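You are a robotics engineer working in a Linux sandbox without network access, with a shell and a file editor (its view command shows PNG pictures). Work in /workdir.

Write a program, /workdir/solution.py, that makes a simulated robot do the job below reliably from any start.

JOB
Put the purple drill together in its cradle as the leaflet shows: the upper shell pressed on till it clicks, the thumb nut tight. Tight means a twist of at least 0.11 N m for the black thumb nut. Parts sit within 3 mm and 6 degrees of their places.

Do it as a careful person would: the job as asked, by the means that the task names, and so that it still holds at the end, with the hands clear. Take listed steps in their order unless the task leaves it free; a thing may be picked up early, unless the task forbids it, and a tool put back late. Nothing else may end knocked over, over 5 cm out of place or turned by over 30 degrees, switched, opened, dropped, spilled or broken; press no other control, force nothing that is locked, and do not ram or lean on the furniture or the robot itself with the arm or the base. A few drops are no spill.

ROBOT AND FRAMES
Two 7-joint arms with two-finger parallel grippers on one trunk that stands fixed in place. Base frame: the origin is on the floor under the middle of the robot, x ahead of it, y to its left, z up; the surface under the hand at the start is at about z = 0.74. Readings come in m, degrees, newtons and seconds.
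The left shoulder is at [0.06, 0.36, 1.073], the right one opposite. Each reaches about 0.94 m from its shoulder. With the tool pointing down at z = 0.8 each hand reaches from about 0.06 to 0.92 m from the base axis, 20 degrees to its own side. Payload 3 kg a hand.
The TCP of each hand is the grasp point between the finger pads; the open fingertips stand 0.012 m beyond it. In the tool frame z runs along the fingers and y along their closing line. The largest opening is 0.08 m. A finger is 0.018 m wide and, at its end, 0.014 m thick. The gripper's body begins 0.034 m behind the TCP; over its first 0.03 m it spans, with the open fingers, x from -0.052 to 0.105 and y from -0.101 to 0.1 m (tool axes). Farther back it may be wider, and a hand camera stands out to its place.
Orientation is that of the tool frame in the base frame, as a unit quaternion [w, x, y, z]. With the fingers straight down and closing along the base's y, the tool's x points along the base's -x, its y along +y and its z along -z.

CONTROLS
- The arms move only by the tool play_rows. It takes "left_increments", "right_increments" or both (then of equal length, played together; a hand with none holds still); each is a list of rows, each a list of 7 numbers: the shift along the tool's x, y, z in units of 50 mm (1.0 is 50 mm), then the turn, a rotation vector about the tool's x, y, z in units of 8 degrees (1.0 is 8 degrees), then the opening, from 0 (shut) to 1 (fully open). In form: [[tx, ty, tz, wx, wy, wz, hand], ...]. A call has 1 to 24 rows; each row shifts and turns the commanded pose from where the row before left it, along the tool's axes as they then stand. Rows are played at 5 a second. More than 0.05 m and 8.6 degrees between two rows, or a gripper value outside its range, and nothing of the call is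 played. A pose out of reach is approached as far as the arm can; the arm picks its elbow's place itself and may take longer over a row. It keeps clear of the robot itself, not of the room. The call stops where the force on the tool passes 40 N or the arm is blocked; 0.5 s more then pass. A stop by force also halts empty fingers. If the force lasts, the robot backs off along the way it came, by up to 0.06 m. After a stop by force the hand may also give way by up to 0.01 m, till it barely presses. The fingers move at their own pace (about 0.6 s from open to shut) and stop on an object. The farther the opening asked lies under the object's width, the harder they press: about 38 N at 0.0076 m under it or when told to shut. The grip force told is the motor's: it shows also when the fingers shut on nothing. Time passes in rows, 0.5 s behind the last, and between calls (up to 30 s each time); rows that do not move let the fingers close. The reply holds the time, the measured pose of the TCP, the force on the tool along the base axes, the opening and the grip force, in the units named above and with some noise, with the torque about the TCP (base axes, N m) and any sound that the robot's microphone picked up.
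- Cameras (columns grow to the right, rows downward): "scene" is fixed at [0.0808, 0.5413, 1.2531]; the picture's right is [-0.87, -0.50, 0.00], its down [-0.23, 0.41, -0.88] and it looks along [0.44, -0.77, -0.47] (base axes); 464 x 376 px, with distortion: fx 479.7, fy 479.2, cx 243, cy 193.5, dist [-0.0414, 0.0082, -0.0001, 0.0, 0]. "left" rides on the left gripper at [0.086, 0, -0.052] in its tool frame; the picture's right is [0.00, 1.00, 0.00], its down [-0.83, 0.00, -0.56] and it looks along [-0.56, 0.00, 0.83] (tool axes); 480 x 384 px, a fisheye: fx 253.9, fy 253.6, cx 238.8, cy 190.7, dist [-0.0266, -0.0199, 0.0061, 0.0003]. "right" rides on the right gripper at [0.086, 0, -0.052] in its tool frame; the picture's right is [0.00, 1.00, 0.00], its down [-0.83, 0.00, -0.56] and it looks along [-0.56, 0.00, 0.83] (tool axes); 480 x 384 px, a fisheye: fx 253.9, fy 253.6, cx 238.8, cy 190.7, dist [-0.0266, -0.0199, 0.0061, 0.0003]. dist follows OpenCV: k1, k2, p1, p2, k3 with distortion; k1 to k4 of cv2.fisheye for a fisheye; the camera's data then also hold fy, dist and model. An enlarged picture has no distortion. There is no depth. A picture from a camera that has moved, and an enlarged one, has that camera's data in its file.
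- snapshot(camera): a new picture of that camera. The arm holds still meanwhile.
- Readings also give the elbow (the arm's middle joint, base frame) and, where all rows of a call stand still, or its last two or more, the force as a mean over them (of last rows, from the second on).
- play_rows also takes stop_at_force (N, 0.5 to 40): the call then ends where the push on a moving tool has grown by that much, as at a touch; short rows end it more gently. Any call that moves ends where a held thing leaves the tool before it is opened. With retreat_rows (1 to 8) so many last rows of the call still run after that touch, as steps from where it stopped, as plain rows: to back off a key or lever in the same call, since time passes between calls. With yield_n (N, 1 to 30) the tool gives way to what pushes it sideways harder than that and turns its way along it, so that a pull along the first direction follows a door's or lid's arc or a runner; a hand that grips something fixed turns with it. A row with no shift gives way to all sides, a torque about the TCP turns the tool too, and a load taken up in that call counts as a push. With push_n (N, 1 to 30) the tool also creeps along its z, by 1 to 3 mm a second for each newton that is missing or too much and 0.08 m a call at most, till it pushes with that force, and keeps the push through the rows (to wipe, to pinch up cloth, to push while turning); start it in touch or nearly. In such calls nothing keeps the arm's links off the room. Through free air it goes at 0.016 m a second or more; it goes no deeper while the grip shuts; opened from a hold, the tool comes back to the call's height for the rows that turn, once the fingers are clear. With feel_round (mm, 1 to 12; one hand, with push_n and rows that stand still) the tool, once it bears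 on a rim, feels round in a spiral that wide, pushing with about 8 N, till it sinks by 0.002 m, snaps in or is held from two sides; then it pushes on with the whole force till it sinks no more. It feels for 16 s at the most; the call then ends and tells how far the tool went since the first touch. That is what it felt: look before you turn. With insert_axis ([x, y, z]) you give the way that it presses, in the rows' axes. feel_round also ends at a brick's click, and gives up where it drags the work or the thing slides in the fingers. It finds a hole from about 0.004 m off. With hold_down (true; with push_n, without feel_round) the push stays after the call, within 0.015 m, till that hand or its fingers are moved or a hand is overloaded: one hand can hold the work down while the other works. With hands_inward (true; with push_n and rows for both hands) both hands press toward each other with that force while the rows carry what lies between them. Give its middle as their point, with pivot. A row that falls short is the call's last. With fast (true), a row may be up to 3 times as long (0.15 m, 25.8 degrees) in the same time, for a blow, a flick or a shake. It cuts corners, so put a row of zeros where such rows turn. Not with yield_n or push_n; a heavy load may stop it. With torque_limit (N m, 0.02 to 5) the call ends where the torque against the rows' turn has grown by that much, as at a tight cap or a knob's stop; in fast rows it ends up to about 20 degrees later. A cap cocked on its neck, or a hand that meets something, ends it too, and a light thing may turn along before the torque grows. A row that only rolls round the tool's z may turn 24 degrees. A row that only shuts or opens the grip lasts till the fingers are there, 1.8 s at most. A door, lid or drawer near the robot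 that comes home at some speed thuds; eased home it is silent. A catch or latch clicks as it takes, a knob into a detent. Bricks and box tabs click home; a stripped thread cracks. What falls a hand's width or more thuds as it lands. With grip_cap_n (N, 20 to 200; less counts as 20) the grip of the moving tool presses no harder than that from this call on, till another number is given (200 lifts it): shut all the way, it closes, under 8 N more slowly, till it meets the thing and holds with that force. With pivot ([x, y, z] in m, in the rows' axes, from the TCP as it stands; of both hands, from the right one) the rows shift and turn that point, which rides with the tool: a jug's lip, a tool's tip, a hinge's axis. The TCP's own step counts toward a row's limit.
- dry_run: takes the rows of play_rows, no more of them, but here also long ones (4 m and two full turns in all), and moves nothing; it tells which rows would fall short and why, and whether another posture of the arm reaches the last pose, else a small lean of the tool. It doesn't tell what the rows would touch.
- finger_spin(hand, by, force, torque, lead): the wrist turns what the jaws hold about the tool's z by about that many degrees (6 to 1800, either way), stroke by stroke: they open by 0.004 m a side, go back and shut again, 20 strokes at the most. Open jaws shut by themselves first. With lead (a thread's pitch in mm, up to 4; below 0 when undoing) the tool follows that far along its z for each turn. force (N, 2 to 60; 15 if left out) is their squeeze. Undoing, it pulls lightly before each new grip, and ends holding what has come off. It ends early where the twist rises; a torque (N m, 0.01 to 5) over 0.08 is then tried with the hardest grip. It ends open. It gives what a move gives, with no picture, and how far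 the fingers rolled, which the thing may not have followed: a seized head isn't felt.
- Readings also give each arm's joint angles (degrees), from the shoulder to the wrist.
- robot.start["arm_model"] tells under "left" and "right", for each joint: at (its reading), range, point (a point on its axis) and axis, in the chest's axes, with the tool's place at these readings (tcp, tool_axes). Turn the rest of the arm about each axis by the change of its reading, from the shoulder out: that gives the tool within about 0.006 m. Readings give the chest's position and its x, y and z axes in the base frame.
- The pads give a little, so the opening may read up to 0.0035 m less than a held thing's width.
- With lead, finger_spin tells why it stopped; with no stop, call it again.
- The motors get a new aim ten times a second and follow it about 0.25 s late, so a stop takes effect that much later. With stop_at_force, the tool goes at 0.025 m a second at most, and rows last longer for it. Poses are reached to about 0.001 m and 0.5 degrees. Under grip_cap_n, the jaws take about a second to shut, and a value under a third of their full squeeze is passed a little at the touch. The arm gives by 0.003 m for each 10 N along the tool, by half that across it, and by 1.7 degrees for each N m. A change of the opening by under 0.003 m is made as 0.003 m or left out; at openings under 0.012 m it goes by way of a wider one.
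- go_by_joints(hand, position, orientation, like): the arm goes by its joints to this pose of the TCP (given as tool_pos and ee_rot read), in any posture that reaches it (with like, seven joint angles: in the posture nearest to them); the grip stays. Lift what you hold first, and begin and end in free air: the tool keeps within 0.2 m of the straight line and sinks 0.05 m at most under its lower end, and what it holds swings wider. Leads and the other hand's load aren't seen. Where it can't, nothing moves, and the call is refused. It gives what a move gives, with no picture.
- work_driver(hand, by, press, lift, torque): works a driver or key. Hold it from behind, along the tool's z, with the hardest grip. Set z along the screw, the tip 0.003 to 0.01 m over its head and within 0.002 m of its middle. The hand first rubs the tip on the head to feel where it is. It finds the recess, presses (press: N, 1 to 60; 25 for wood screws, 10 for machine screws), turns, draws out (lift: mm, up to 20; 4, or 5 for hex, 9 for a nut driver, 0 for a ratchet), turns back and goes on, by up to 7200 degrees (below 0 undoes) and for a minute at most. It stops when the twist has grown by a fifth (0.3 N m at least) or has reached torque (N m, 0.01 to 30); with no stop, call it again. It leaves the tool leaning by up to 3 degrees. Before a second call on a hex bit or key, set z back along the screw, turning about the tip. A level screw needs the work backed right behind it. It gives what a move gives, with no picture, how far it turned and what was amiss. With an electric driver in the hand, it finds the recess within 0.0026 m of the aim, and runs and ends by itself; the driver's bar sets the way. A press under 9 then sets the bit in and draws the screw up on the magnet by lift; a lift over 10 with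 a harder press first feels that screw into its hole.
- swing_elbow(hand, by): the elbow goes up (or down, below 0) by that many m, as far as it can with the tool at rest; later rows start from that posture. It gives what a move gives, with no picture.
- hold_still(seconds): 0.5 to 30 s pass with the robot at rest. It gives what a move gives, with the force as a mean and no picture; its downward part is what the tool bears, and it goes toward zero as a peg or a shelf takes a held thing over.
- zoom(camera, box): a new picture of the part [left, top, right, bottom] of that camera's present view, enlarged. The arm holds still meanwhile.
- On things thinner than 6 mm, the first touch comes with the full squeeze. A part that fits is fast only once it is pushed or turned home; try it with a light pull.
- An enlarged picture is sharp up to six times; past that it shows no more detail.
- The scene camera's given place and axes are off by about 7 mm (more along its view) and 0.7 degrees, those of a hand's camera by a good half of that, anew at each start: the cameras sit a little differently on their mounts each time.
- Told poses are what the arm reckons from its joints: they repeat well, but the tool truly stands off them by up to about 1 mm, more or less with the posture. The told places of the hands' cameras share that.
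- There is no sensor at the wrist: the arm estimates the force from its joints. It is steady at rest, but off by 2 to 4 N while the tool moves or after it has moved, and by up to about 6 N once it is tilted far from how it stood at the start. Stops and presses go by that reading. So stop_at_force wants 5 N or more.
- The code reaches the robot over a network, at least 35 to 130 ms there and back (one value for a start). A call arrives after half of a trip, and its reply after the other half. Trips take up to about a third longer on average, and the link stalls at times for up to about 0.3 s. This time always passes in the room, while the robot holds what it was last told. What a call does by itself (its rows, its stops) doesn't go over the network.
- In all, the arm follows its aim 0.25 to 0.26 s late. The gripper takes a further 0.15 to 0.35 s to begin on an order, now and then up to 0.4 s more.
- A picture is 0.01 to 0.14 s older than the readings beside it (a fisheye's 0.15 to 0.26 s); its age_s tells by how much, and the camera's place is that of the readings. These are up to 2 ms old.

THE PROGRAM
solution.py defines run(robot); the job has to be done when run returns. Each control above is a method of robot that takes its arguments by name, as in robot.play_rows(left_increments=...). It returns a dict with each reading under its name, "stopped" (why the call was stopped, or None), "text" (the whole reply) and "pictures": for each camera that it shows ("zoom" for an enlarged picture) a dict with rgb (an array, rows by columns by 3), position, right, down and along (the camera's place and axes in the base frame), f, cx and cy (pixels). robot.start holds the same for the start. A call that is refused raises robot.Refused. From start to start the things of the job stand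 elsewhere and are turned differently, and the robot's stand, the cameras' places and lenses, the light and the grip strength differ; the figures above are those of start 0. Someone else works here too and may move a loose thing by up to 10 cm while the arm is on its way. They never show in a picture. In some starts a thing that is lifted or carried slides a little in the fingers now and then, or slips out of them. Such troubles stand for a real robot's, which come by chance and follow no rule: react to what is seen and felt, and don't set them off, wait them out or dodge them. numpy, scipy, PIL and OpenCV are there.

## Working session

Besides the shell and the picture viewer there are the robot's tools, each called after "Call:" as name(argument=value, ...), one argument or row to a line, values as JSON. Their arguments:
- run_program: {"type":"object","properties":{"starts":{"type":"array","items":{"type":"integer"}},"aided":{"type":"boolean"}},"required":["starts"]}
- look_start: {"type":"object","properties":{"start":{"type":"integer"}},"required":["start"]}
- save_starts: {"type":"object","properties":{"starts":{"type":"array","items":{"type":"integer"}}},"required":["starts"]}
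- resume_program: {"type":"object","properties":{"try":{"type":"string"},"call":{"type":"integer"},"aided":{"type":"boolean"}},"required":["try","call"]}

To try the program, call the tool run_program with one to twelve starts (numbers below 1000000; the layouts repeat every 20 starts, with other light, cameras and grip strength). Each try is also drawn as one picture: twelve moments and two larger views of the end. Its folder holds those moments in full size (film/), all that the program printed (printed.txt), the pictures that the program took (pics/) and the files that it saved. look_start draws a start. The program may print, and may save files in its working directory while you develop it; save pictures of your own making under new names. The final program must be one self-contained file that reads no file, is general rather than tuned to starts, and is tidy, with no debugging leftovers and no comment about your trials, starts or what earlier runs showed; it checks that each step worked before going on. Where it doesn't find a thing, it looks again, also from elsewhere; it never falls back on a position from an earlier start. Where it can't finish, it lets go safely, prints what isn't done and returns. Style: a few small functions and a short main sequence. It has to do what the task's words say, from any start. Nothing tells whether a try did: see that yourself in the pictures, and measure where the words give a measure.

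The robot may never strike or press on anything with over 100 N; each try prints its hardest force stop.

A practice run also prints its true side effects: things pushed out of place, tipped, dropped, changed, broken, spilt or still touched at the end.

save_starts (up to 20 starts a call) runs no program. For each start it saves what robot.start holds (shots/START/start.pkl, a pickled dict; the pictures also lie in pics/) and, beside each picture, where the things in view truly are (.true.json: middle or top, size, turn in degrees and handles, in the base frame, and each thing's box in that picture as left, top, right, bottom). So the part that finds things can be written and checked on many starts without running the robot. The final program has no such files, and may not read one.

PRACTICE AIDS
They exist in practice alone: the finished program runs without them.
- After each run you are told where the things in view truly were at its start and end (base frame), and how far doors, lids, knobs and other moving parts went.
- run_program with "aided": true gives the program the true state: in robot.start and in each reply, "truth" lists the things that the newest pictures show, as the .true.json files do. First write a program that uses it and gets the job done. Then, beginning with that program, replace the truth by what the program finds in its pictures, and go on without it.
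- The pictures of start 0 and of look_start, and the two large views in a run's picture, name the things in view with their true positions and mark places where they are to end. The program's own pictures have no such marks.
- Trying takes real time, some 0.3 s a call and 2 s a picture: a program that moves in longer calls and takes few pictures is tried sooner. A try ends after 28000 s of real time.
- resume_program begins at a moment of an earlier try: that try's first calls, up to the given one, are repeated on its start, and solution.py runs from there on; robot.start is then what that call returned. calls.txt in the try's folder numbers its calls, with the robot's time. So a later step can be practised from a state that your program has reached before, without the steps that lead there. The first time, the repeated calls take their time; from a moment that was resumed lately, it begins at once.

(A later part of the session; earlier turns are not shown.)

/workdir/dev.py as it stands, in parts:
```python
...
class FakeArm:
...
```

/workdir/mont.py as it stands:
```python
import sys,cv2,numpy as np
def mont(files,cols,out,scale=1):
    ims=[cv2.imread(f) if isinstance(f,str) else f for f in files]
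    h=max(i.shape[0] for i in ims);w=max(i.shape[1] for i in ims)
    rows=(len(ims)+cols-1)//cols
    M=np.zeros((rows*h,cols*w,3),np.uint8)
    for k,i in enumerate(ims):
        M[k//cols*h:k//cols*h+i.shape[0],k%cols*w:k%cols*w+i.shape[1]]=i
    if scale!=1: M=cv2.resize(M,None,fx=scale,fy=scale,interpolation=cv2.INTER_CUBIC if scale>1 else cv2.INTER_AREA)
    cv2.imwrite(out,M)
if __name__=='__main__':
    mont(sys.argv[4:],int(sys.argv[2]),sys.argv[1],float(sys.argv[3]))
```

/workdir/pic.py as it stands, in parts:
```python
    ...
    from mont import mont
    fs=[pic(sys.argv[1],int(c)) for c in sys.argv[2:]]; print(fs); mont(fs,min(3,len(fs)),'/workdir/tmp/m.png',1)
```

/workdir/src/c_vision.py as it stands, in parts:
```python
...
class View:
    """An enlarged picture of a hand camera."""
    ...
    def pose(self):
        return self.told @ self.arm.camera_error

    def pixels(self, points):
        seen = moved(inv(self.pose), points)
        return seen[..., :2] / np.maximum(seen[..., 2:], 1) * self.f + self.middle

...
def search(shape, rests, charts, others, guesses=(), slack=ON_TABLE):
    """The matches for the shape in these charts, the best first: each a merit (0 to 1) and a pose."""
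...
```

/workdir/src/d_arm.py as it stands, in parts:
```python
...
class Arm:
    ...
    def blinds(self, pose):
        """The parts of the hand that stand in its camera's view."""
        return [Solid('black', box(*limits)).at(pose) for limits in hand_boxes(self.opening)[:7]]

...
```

Call:
run_program(
  starts=[2,4,5,6,8,9],
  aided=true,
)

```text
start 2: the program ran to its end; ended at 791 s after 583 calls; force stops 0; side effects: none; picture: runs/023_start2/film.png
truly, at the start (base frame, m): drill motor middle [0.656, -0.266, 0.758], turned 100.0 degrees; drill gearbox middle [0.738, -0.334, 0.762], turned 84.0 degrees; trigger switch middle [0.626, -0.175, 0.752], turned 104.0 degrees; speed control board middle [0.617, -0.411, 0.751], turned 101.0 degrees; contact block middle [0.423, 0.02, 0.751], turned -128.0 degrees; work light middle [0.462, -0.339, 0.75], turned 165.0 degrees; direction slider middle [0.501, -0.124, 0.769], turned -95.0 degrees; bit holder middle [0.538, -0.219, 0.746], turned -9.0 degrees; upper drill shell middle [0.471, 0.232, 0.755], turned 117.0 degrees; black thumb nut middle [0.494, -0.29, 0.749], turned -60.0 degrees; battery cell middle [0.592, 0.393, 0.766], turned 90.0 degrees; battery cell middle [0.538, 0.393, 0.766], turned 90.0 degrees; lower drill shell middle [0.621, -0.003, 0.79], turned -90.0 degrees; slider stand middle [0.501, -0.124, 0.752], turned -95.0 degrees; battery cell middle [0.592, 0.447, 0.766], turned 90.0 degrees; cell stand middle [0.565, 0.42, 0.748], turned -90.0 degrees
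truly, at the end (base frame, m): drill motor middle [0.595, -0.194, 0.758], turned 1.0 degrees; drill gearbox middle [0.674, -0.257, 0.762], turned -5.0 degrees; trigger switch middle [0.563, 0.189, 0.752], turned 0.0 degrees; speed control board middle [0.624, -0.097, 0.76], turned -60.0 degrees; contact block middle [0.663, -0.021, 0.79], turned 0.0 degrees; work light middle [0.332, -0.299, 0.75], turned 168.0 degrees; direction slider middle [0.594, -0.144, 0.744], turned 166.0 degrees; bit holder middle [0.631, -0.222, 0.746], turned -5.0 degrees; upper drill shell middle [0.471, 0.232, 0.755], turned 118.0 degrees; black thumb nut middle [0.443, -0.25, 0.749], turned -60.0 degrees; slider stand middle [0.501, -0.124, 0.752], turned -95.0 degrees; lower drill shell middle [0.62, -0.004, 0.79], turned -90.0 degrees; battery cell middle [0.538, 0.447, 0.766], turned 90.0 degrees; battery cell middle [0.538, 0.393, 0.766], turned 90.0 degrees; battery cell middle [0.592, 0.447, 0.766], turned 90.0 degrees; cell stand middle [0.565, 0.42, 0.748], turned -90.0 degrees

start 4: the program ran to its end; ended at 836 s after 579 calls; force stops 0; side effects: none; picture: runs/023_start4/film.png
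truly, at the start (base frame, m): drill motor middle [0.743, -0.134, 0.758], turned 151.0 degrees; drill gearbox middle [0.83, -0.199, 0.762], turned 87.0 degrees; trigger switch middle [0.529, -0.144, 0.752], turned 17.0 degrees; speed control board middle [0.569, 0.076, 0.751], turned -127.0 degrees; contact block middle [0.447, -0.115, 0.751], turned -119.0 degrees; work light middle [0.645, -0.09, 0.75], turned 135.0 degrees; direction slider middle [0.544, -0.061, 0.769], turned -114.0 degrees; bit holder middle [0.626, -0.222, 0.746], turned -115.0 degrees; upper drill shell middle [0.71, 0.271, 0.755], turned -140.0 degrees; black thumb nut middle [0.685, -0.305, 0.749], turned 126.0 degrees; lower drill shell middle [0.72, 0.047, 0.79], turned -90.0 degrees; battery cell middle [0.638, 0.443, 0.766], turned 90.0 degrees; battery cell middle [0.692, 0.443, 0.766], turned 90.0 degrees; slider stand middle [0.544, -0.061, 0.752], turned -114.0 degrees; cell stand middle [0.665, 0.47, 0.748], turned -90.0 degrees; battery cell middle [0.638, 0.497, 0.766], turned 90.0 degrees
truly, at the end (base frame, m): drill motor middle [0.691, -0.126, 0.758], turned -11.0 degrees; drill gearbox middle [0.634, -0.251, 0.762], turned -32.0 degrees; trigger switch middle [0.53, -0.246, 0.752], turned -35.0 degrees; speed control board middle [0.796, 0.017, 0.777], turned -88.0 degrees; contact block middle [0.678, -0.048, 0.751], turned -162.0 degrees; work light middle [0.548, -0.129, 0.749], turned -1.0 degrees; direction slider middle [0.479, 0.021, 0.767], turned 90.0 degrees; bit holder middle [0.588, -0.266, 0.746], turned 135.0 degrees; upper drill shell middle [0.71, 0.271, 0.755], turned -140.0 degrees; black thumb nut middle [0.698, 0.043, 0.788], turned 109.0 degrees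; slider stand middle [0.542, -0.06, 0.752], turned -116.0 degrees; lower drill shell middle [0.72, 0.047, 0.79], turned -90.0 degrees; battery cell middle [0.638, 0.443, 0.766], turned 90.0 degrees; battery cell middle [0.638, 0.497, 0.766], turned 90.0 degrees; cell stand middle [0.665, 0.47, 0.748], turned -90.0 degrees; battery cell middle [0.692, 0.443, 0.766], turned 90.0 degrees

start 5: the program ran to its end; ended at 827 s after 552 calls; force stops 0; side effects: none; picture: runs/023_start5/film.png
truly, at the start (base frame, m): drill motor middle [0.622, -0.204, 0.758], turned -175.0 degrees; drill gearbox middle [0.783, -0.172, 0.762], turned -108.0 degrees; trigger switch middle [0.489, 0.003, 0.752], turned -45.0 degrees; speed control board middle [0.486, -0.096, 0.751], turned 91.0 degrees; contact block middle [0.683, -0.413, 0.751], turned -100.0 degrees; work light middle [0.449, -0.183, 0.75], turned -44.0 degrees; direction slider middle [0.617, -0.116, 0.769], turned -126.0 degrees; bit holder middle [0.776, -0.312, 0.746], turned 35.0 degrees; upper drill shell middle [0.681, 0.254, 0.755], turned 11.0 degrees; black thumb nut middle [0.848, -0.288, 0.749], turned 75.0 degrees; lower drill shell middle [0.67, 0.047, 0.79], turned -90.0 degrees; battery cell middle [0.642, 0.443, 0.766], turned 90.0 degrees; battery cell middle [0.588, 0.443, 0.766], turned 90.0 degrees; slider stand middle [0.617, -0.116, 0.752], turned -126.0 degrees; battery cover middle [0.755, 0.47, 0.776], turned -90.0 degrees; cell stand middle [0.615, 0.47, 0.748], turned -90.0 degrees
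truly, at the end (base frame, m): drill motor middle [0.484, -0.207, 0.758], turned -94.0 degrees; drill gearbox middle [0.689, -0.257, 0.762], turned -1.0 degrees; trigger switch middle [0.476, 0.052, 0.752], turned -41.0 degrees; speed control board middle [0.73, -0.114, 0.751], turned -175.0 degrees; contact block middle [0.683, -0.413, 0.751], turned -100.0 degrees; work light middle [0.528, -0.08, 0.75], turned -180.0 degrees; direction slider middle [0.481, 0.12, 0.767], turned -90.0 degrees; bit holder middle [0.776, -0.312, 0.746], turned 35.0 degrees; upper drill shell middle [0.681, 0.254, 0.755], turned 11.0 degrees; black thumb nut middle [0.736, 0.091, 0.772], turned 77.0 degrees; slider stand middle [0.617, -0.116, 0.752], turned -126.0 degrees; lower drill shell middle [0.67, 0.047, 0.79], turned -90.0 degrees; purple drill leaflet middle [0.956, -0.004, 0.873], turned -93.0 degrees; battery cell middle [0.588, 0.443, 0.766], turned 90.0 degrees; battery cell middle [0.588, 0.497, 0.766], turned 90.0 degrees; cell stand middle [0.615, 0.47, 0.748], turned -90.0 degrees

start 6: the program ran to its end; ended at 781 s after 591 calls; force stops 0; side effects: cd contacts on the floor; picture: runs/023_start6/film.png
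truly, at the start (base frame, m): drill motor middle [0.796, -0.183, 0.758], turned -1.0 degrees; drill gearbox middle [0.758, -0.346, 0.762], turned -9.0 degrees; trigger switch middle [0.697, -0.465, 0.752], turned -12.0 degrees; speed control board middle [0.528, -0.013, 0.751], turned 48.0 degrees; contact block middle [0.511, -0.277, 0.751], turned -16.0 degrees; work light middle [0.729, -0.251, 0.75], turned -122.0 degrees; direction slider middle [0.48, -0.121, 0.769], turned -61.0 degrees; bit holder middle [0.631, -0.247, 0.746], turned 111.0 degrees; upper drill shell middle [0.719, 0.157, 0.755], turned -133.0 degrees; black thumb nut middle [0.597, -0.404, 0.749], turned 139.0 degrees; lower drill shell middle [0.671, -0.053, 0.79], turned -90.0 degrees; battery cell middle [0.588, 0.343, 0.766], turned 90.0 degrees; battery cell middle [0.642, 0.343, 0.766], turned 90.0 degrees; slider stand middle [0.48, -0.121, 0.752], turned -61.0 degrees; battery cell middle [0.588, 0.397, 0.766], turned 90.0 degrees; cell stand middle [0.615, 0.37, 0.748], turned -90.0 degrees
truly, at the end (base frame, m): drill motor middle [0.532, -0.19, 0.758], turned 178.0 degrees; drill gearbox middle [0.682, -0.216, 0.762], turned 3.0 degrees; trigger switch middle [0.818, -0.128, 0.752], turned 135.0 degrees; speed control board middle [0.478, -0.045, 0.751], turned 107.0 degrees; contact block middle [0.448, -0.059, 0.011], turned 54.0 degrees; work light middle [0.669, -0.165, 0.753], turned -139.0 degrees; direction slider middle [0.647, -0.152, 0.752], turned -103.0 degrees; bit holder middle [0.618, -0.041, 0.785], turned 0.0 degrees; upper drill shell middle [0.719, 0.157, 0.755], turned -133.0 degrees; black thumb nut middle [0.58, -0.341, 0.749], turned 86.0 degrees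; lower drill shell middle [0.67, -0.053, 0.79], turned -90.0 degrees; slider stand middle [0.48, -0.121, 0.752], turned -61.0 degrees; purple drill leaflet middle [0.975, -0.091, 0.873], turned -90.0 degrees; battery cell middle [0.588, 0.397, 0.766], turned 90.0 degrees; battery cell middle [0.588, 0.343, 0.766], turned 90.0 degrees; battery cell middle [0.642, 0.397, 0.766], turned 90.0 degrees

start 8: the program ran to its end; ended at 886 s after 625 calls; force stops 0; side effects: none; picture: runs/023_start8/film.png
truly, at the start (base frame, m): drill motor middle [0.385, -0.15, 0.758], turned -178.0 degrees; drill gearbox middle [0.695, -0.128, 0.762], turned 100.0 degrees; trigger switch middle [0.573, -0.19, 0.752], turned -102.0 degrees; speed control board middle [0.62, -0.295, 0.751], turned 83.0 degrees; contact block middle [0.454, -0.23, 0.751], turned 7.0 degrees; work light middle [0.767, -0.162, 0.75], turned -63.0 degrees; direction slider middle [0.521, -0.033, 0.769], turned -79.0 degrees; bit holder middle [0.804, -0.218, 0.746], turned 161.0 degrees; upper drill shell middle [0.551, 0.24, 0.755], turned -3.0 degrees; black thumb nut middle [0.623, -0.075, 0.749], turned 67.0 degrees; lower drill shell middle [0.67, 0.047, 0.79], turned -90.0 degrees; slider stand middle [0.521, -0.033, 0.752], turned -79.0 degrees; battery cell middle [0.588, 0.443, 0.766], turned 90.0 degrees; battery cell middle [0.642, 0.443, 0.766], turned 90.0 degrees; cell stand middle [0.615, 0.47, 0.748], turned -90.0 degrees; battery cover middle [0.755, 0.47, 0.776], turned -90.0 degrees
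truly, at the end (base frame, m): drill motor middle [0.56, -0.145, 0.758], turned -56.0 degrees; drill gearbox middle [0.68, -0.229, 0.762], turned -11.0 degrees; trigger switch middle [0.647, -0.076, 0.752], turned -29.0 degrees; speed control board middle [0.615, 0.094, 0.799], turned -37.0 degrees; contact block middle [0.599, -0.109, 0.751], turned 66.0 degrees; work light middle [0.767, -0.162, 0.75], turned -63.0 degrees; direction slider middle [0.48, 0.06, 0.767], turned 89.0 degrees; bit holder middle [0.583, -0.048, 0.749], turned 4.0 degrees; upper drill shell middle [0.551, 0.24, 0.755], turned -3.0 degrees; black thumb nut middle [0.66, -0.003, 0.751], turned 112.0 degrees; slider stand middle [0.521, -0.033, 0.752], turned -79.0 degrees; lower drill shell middle [0.671, 0.047, 0.79], turned -90.0 degrees; battery cell middle [0.588, 0.443, 0.766], turned 90.0 degrees; purple drill leaflet middle [0.967, 0.013, 0.873], turned -91.0 degrees; battery cell middle [0.588, 0.497, 0.766], turned 90.0 degrees; cell stand middle [0.615, 0.47, 0.748], turned -90.0 degrees

start 9: the program ran to its end; ended at 816 s after 578 calls; force stops 0; side effects: none; picture: runs/023_start9/film.png
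truly, at the start (base frame, m): drill motor middle [0.545, -0.421, 0.758], turned 132.0 degrees; drill gearbox middle [0.737, -0.235, 0.762], turned -78.0 degrees; trigger switch middle [0.632, -0.136, 0.752], turned 61.0 degrees; speed control board middle [0.373, -0.055, 0.751], turned 127.0 degrees; contact block middle [0.571, -0.318, 0.751], turned 30.0 degrees; work light middle [0.471, -0.269, 0.75], turned -67.0 degrees; direction slider middle [0.458, -0.088, 0.769], turned -70.0 degrees; bit holder middle [0.424, -0.258, 0.746], turned 99.0 degrees; upper drill shell middle [0.624, 0.203, 0.755], turned 35.0 degrees; black thumb nut middle [0.624, -0.282, 0.749], turned 174.0 degrees; slider stand middle [0.458, -0.088, 0.752], turned -70.0 degrees; lower drill shell middle [0.621, -0.003, 0.79], turned -90.0 degrees; battery cell middle [0.538, 0.393, 0.766], turned 90.0 degrees; battery cell middle [0.592, 0.393, 0.766], turned 90.0 degrees
truly, at the end (base frame, m): drill motor middle [0.534, -0.183, 0.758], turned -90.0 degrees; drill gearbox middle [0.659, -0.206, 0.762], turned 9.0 degrees; trigger switch middle [0.437, -0.147, 0.752], turned -145.0 degrees; speed control board middle [0.536, 0.006, 0.788], turned 162.0 degrees; contact block middle [0.631, -0.124, 0.757], turned -124.0 degrees; work light middle [0.548, -0.235, 0.75], turned -175.0 degrees; direction slider middle [0.65, -0.017, 0.806], turned 90.0 degrees; bit holder middle [0.508, -0.143, 0.746], turned 53.0 degrees; upper drill shell middle [0.624, 0.203, 0.755], turned 35.0 degrees; black thumb nut middle [0.65, -0.297, 0.751], turned -18.0 degrees; lower drill shell middle [0.62, -0.002, 0.79], turned -90.0 degrees; slider stand middle [0.458, -0.086, 0.752], turned -70.0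 degrees; battery cell middle [0.538, 0.447, 0.766], turned 90.0 degrees; battery cell middle [0.538, 0.393, 0.766], turned 90.0 degrees; purple drill leaflet middle [0.914, 0.036, 0.873], turned -92.0 degrees; battery cell middle [0.592, 0.447, 0.766], turned 90.0 degrees
```

```bash
cd /workdir; for d in runs/023*; do echo == $d; grep -E "NOTE|FELL|SLIP|Error" $d/log.txt | python -c "
import sys,re
L=[l.strip() for l in sys.stdin]
for i,l in enumerate(L):
    if l.startswith('FELL'):
        if i+1<len(L) and L[i+1].startswith('FELL'): continue
        m=re.search(r\"'centre': (\[.*?\]).*'yaw': (\S+), 'tilt': (\S+?)[,}]\",l); print('     ->',m.groups() if m else l)
    else: print(l.replace('NOTE ','')[:75],end='')
"; done
```

```text
== runs/023_start2
drop direction slider 0 [605.3 -37.8 851.9  -0.2  -0.2  90.2]     -> ('[0.594, -0.144, 0.744]', '166.0', '90')
the thumb nut is not where it was     -> ('[0.443, -0.25, 0.749]', '-60.0', '0')
drop trigger switch 1 [537.1  91.5 826.6  -0.1  46.8   0. ]     -> ('[0.563, 0.189, 0.752]', '0.0', '180')
drop speed board 0 [585.3 -19.6 837.1   0.2  -0.1  89.6]     -> ('[0.624, -0.097, 0.76]', '-60.0', '90')
drop work light 1 [ 468.6 -279.2  824.5    0.7   50.3   -0.2]     -> ('[0.332, -0.299, 0.75]', '168.0', '180')
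drop contact block 0 [662.2 -12.6 835.3  -0.2  -0.1  -0.1]     -> ('[0.663, -0.021, 0.79]', '0.0', '0')
drop bit holder 1 [ 569.7 -219.8  814.1   -0.1  -57.5    0.3]     -> ('[0.628, -0.216, 0.746]', '-17.0', '0')
drop motor 0 [ 599.9 -183.7  828.7  -27.7   -0.4   -0. ]     -> ('[0.595, -0.194, 0.758]', '1.0', '0')
drop gearbox 1 [ 680.7 -242.6  832.9  -28.    -0.2    0. ]     -> ('[0.674, -0.257, 0.762]', '-5.0', '0')
== runs/023_start4
drop direction slider 1 [480.2  20.  837.4   0.   -0.2  90.1]     -> ('[0.479, 0.021, 0.767]', '90.0', '0')
drop thumb nut 0 [700.9  42.9 834.1  -0.1  -0.3 120.2]     -> ('[0.7, 0.042, 0.788]', '130.0', '0')
drop trigger switch 1 [ 539.9 -190.5  827.7  -40.4  -40.4  -83.2]     -> ('[0.53, -0.246, 0.752]', '-35.0', '0')
drop speed board 0 [765.3  16.8 835.7  -0.1  -0.3  90.2]     -> ('[0.796, 0.017, 0.777]', '-88.0', '90')
drop work light 1 [616.3 -94.5 824.6   0.9  50.8   0.4]     -> ('[0.548, -0.129, 0.749]', '-1.0', '90')
drop contact block 0 [735.8  -2.2 837.6  -0.2  -0.1  -0.2]     -> ('[0.678, -0.048, 0.751]', '-162.0', '180')
drop bit holder 1 [ 629.4 -139.9  812.2   -0.1  -50.    -0.2]the right arm finds no good posturedrop motor 0 [ 677.9 -121.6  828.1  -25.5   14.6  -59.3]     -> ('[0.69, -0.13, 0.758]', '-7.0', '0')
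drop gearbox 1 [ 660.6 -141.7  833.4  -28.     0.1   -0.2]     -> ('[0.634, -0.251, 0.762]', '-32.0', '180')
== runs/023_start5
drop direction slider 1 [480.4 120.5 837.4   0.1   0.2  89.7]     -> ('[0.481, 0.12, 0.767]', '-90.0', '0')
drop thumb nut 0 [ 719.6   94.5  833.4   -0.4   -0.2 -179.7]     -> ('[0.736, 0.091, 0.772]', '77.0', '90')
drop trigger switch 1 [489.   20.5 826.5  -0.4 -47.1  -0.3]     -> ('[0.476, 0.052, 0.752]', '-41.0', '0')
drop speed board 0 [655.8   5.4 837.2  -0.1  -0.1  90.1]     -> ('[0.73, -0.114, 0.751]', '-175.0', '0')
drop work light 1 [550.6 -80.6 824.5   0.  -50.2  -0. ]the right arm finds no good posturethe right arm finds no good posturethe right arm finds no good posturethe right arm finds no good posturethe right arm finds no good posturedrop motor 0 [ 517.  -182.1  828.7  -25.4   14.8  -58.8]     -> ('[0.484, -0.207, 0.758]', '-94.0', '90')
drop gearbox 1 [ 680.1 -256.3  833.5   27.9   -0.1    0.2]     -> ('[0.689, -0.257, 0.762]', '-1.0', '0')
== runs/023_start6
drop direction slider 0 [644.2 -82.8 851.4  -0.4   0.4  89.6]     -> ('[0.635, -0.189, 0.752]', '-100.0', '90')
drop thumb nut 1 [ 579.8 -340.   818.7   -0.1    0.3  180. ]     -> ('[0.58, -0.341, 0.749]', '86.0', '0')
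drop trigger switch 0 [744.4 -58.  837.2   0.1  -0.3   0. ]     -> ('[0.818, -0.128, 0.752]', '135.0', '0')
drop speed board 1 [469.1 -20.6 831.8 -35.8 -36.1  84.6]     -> ('[0.478, -0.045, 0.751]', '107.0', '0')
drop work light 0 [691.8 -36.6 834.4  -0.2  -0.2  -0. ]     -> ('[0.669, -0.165, 0.753]', '-139.0', '90')
drop contact block 1 [ 553.9 -200.1  828.9    0.4  -54.1    0.2]     -> ('[0.539, -0.209, 0.751]', '-177.0', '180')
drop bit holder 0 [618.3 -40.2 831.2   0.2  -0.1  -0.2]     -> ('[0.618, -0.041, 0.785]', '0.0', '0')
drop motor 1 [ 620.3 -197.   829.5   28.    -0.2    0.1]     -> ('[0.532, -0.19, 0.758]', '178.0', '180')
drop gearbox 0 [ 679.8 -276.6  833.7   27.6   -0.     0.1]     -> ('[0.682, -0.216, 0.762]', '3.0', '90')
== runs/023_start8
drop direction slider 1 [480.3  60.3 837.2   0.1   0.3  90.2]     -> ('[0.48, 0.06, 0.767]', '89.0', '0')
drop thumb nut 0 [684.7   8.7 833.6   0.2   0.3 180. ]     -> ('[0.66, -0.003, 0.751]', '112.0', '90')
drop trigger switch 1 [ 611.2 -100.4  826.     0.2  -51.7   -0.2]the right arm finds no good posturedrop speed board 0 [594.8  94.3 837.8  -0.2  -0.2  89.9]     -> ('[0.615, 0.094, 0.799]', '-37.0', '90')
the fingers met something on their way to the work light     -> ('[0.767, -0.162, 0.75]', '-63.0', '0')
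drop contact block 1 [614.3 -99.7 827.6  -0.  -53.8   0.2]the right arm finds no good posturedrop bit holder 0 [589.4  -1.3 831.    0.2  -0.2   0.3]     -> ('[0.583, -0.048, 0.749]', '4.0', '90')
drop motor 1 [ 559.4 -138.   828.9   21.6   22.   -87.9]     -> ('[0.56, -0.145, 0.758]', '-56.0', '0')
drop gearbox 0 [ 680.  -182.5  832.2  -28.     0.5   -0.2]     -> ('[0.68, -0.229, 0.762]', '-11.0', '90')
== runs/023_start9
drop direction slider 0 [651.7 -17.7 852.   -0.3   0.1  90.1]     -> ('[0.651, -0.018, 0.806]', '90.0', '0')
the thumb nut is not where it was     -> ('[0.67, -0.241, 0.749]', '171.0', '0')
drop trigger switch 1 [ 548.5 -180.2  827.6    0.5   58.6    0.1]     -> ('[0.437, -0.147, 0.752]', '-145.0', '0')
drop speed board 0 [544.2  30.9 836.2  -0.4   0.1  90.1]     -> ('[0.536, 0.006, 0.788]', '162.0', '95')
drop work light 1 [ 570.8 -179.5  825.8    0.1  -53.9    0. ]     -> ('[0.549, -0.18, 0.75]', '-180.0', '180')
drop contact block 0 [569.4 -34.6 837.5   0.3   0.1   0.2]     -> ('[0.617, -0.138, 0.757]', '-121.0', '90')
drop bit holder 1 [ 556.1 -160.7  822.6    0.9   45.3   -0.3]     -> ('[0.513, -0.147, 0.746]', '45.0', '180')
drop motor 0 [ 581.  -163.1  828.4  -28.1    0.1   -0.4]     -> ('[0.534, -0.183, 0.758]', '-90.0', '180')
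drop gearbox 1 [ 680.3 -237.1  832.5   28.    -0.3    0.5]     -> ('[0.659, -0.206, 0.762]', '9.0', '0')
```

```bash
cd /workdir && cat >> dev.py <<'EOF'
def drop(f):
    d=pickle.load(open(f,'rb')); a=FakeArm(d['side']); a.camera_error=d['err']; a.mount=d['mount']; V=[]
    for x in d['views']:
        v=View.__new__(View); vars(v).update(x); v.image=v.image.astype(np.float32); v.arm=a; v.fingers=a.blinds(v.tool); V.append(v)
    return d,V
EOF
cat > t16.py <<'EOF'
from dev import *
ims=[]
F=sorted(glob.glob('runs/023*/drop*.pkl'))
for k,f in enumerate(F):
    d,V=drop(f); t=d['truth']
    if t is None or (t['tilt']==0 and t['centre'][2]<0.77): continue
    c=1000*np.array(t['centre']); row=[]
    for v in V[1],V[3]:
        u=v.pixels(c[None])[0]; r=int(v.f*(45 if d['part'] not in('motor','gearbox') else 80)/norm(v.pose[:3,3]-c))
        im=cv2.getRectSubPix(v.image.astype(np.uint8),(2*r,2*r),tuple(map(float,u)))[:,:,::-1]
        row.append(cv2.resize(im,(150,150),interpolation=cv2.INTER_AREA))
    im=np.hstack(row); cv2.putText(im,f"{k} {f[14:15]} t{t['tilt']}",(2,12),0,.45,(0,255,255),1); ims.append(im)
mont(ims,5,'tmp/m.png'); print(len(F),len(ims))
EOF
python t16.py
```

```text
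48 28
```

View /workdir/tmp/m.png

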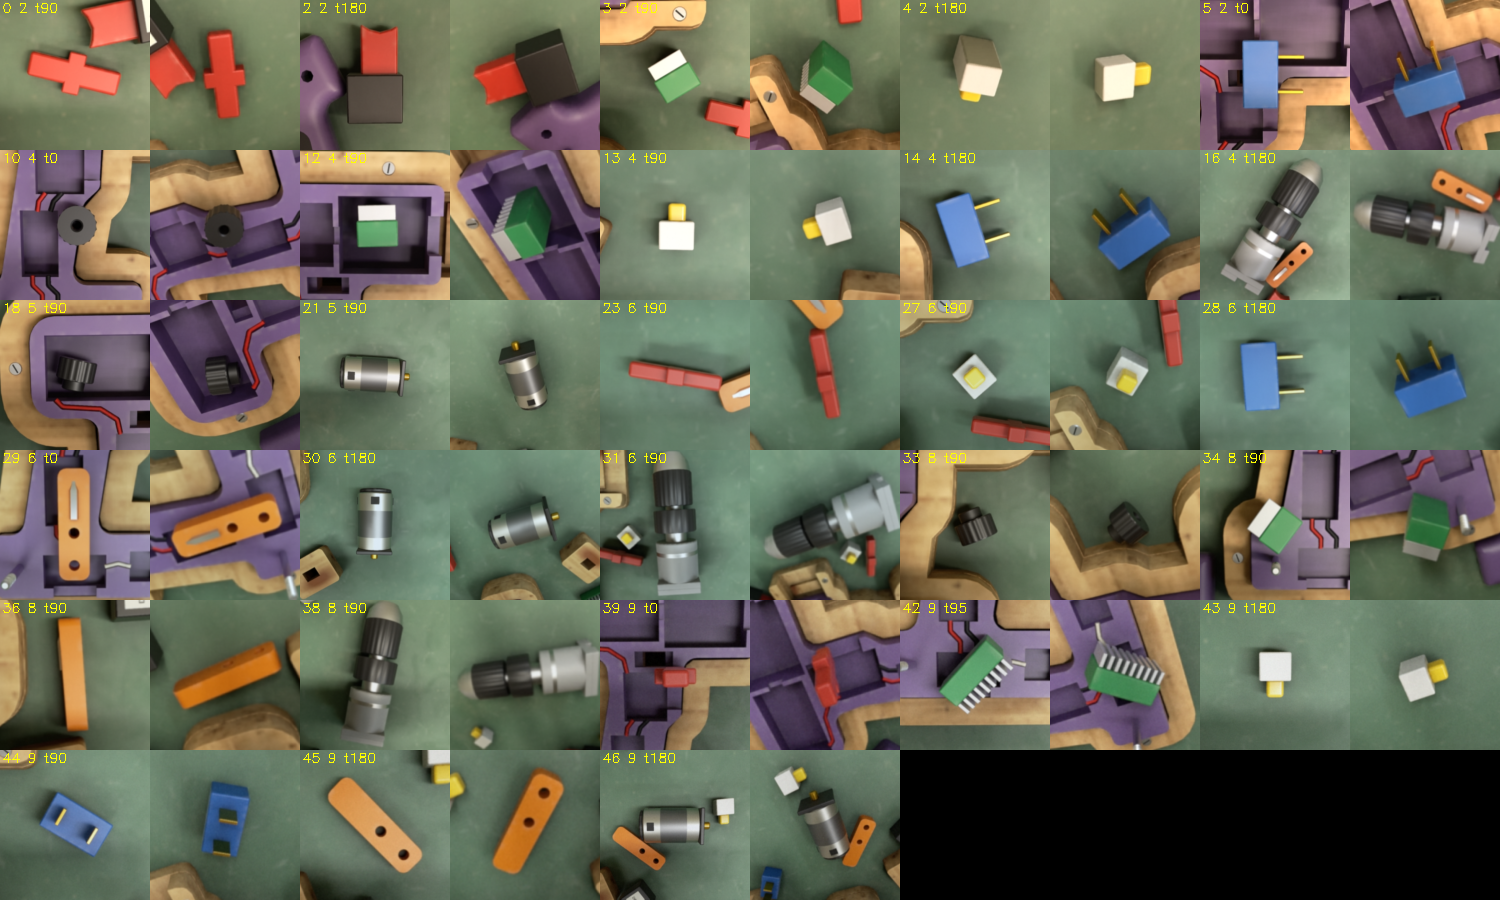

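```bash
cd /workdir && grep -h -B1 FLIPPED runs/023_start4/log.txt | cut -c1-150 | head -8;  grep -h FLIPPED runs/023_start5/log.txt | cut -c1-100 | sed -n '1,4p;14,20p'; grep -h FLIPPED runs/023_start8/log.txt | cut -c1-100 | head -4; grep -c FLIPPED runs/02[23]*/log.txt; grep -n -B12 "met something" runs/023_start8/log.txt | cut -c1-200 | grep -E "plan|STOP|spot"
```

```text
NOTE drop bit holder 1 [ 629.4 -139.9  812.2   -0.1  -50.    -0.2]
FLIPPED [145.6, 11.7, -121.6, 134.4, 0.9, 31.6, -155.4]
FLIPPED [139.1, 47.0, -158.1, 157.3, 17.1, 68.5, -122.0]
FLIPPED [141.4, 13.3, -117.4, 134.2, 5.0, 32.0, -158.2]
FLIPPED [144.7, 45.7, -163.1, 157.7, 13.2, 67.2, -118.3]
FLIPPED [139.1, 14.5, -115.1, 134.5, 7.5, 31.7, -160.2]
FLIPPED [138.2, 47.5, -157.2, 157.4, 17.9, 68.7, -122.5]
FLIPPED [159.3, 22.4, -124.7, 140.2, 9.8, 34.8, -151.8]
FLIPPED [138.0, 47.6, -157.0, 157.3, 17.9, 68.9, -122.9]
FLIPPED [159.1, 22.2, -124.6, 140.1, 10.0, 35.0, -151.8]
FLIPPED [138.0, 47.4, -157.1, 157.3, 17.8, 68.6, -122.6]
FLIPPED [136.7, 47.7, -155.9, 157.2, 18.8, 68.9, -123.7]
FLIPPED [142.8, 46.9, -163.4, 163.8, 26.7, 46.0, -209.0]
FLIPPED [140.8, 46.3, -159.7, 157.1, 15.8, 68.4, -120.9]
FLIPPED [142.8, 46.9, -163.4, 163.7, 26.4, 46.2, -209.0]
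FLIPPED [140.5, 46.6, -159.4, 157.3, 16.2, 68.0, -121.0]
  FLIPPED [151.9, -29.5, -149.0, 116.5, -43.1, 19.8, -144.4]
  FLIPPED [145.3, 45.5, -163.5, 157.7, 12.9, 67.2, -118.3]
FLIPPED [153.7, 10.2, -124.9, 133.8, -4.4, 32.9, -146.9]
FLIPPED [143.4, 46.4, -161.7, 157.8, 14.2, 67.5, -119.3]
FLIPPED [146.7, 12.4, -117.9, 133.6, -0.4, 33.1, -149.4]
FLIPPED [138.4, 47.0, -157.5, 157.3, 17.7, 68.4, -122.7]
runs/022_start0/log.txt:0
runs/022_start1/log.txt:0
runs/022_start3/log.txt:0
runs/022_start5/log.txt:0
runs/023_start2/log.txt:0
runs/023_start4/log.txt:6
runs/023_start5/log.txt:30
runs/023_start6/log.txt:1
runs/023_start8/log.txt:17
runs/023_start9/log.txt:0
88-  held vs plan [ 0.   0.   0.2 -0.1 -0.1  0.2] opening 19.099999999999998 err [  0.    0.4 -44.4] yaw -179.8 tilt 0
94-  spot work light [ 764.9 -156.7  749.8    0.     0.   -62.5] err [ 0.2  0.8 -0.2] yaw 0.5 tilt 0
95-plan right cost 2 pitch 0 roll 0 w 18 open 26 lift 0 seats False goal [600.  -80.  749.8   0.    0.    0. ]
98-  #353 play_rows {'stop_at_force': 9} STOP: the force on the tool changed by as much as was asked; the commanded p F [-0.8, 0.6, 0.5] pos [0.7658, -0.1565, 0.79] op 0.0266 []
```

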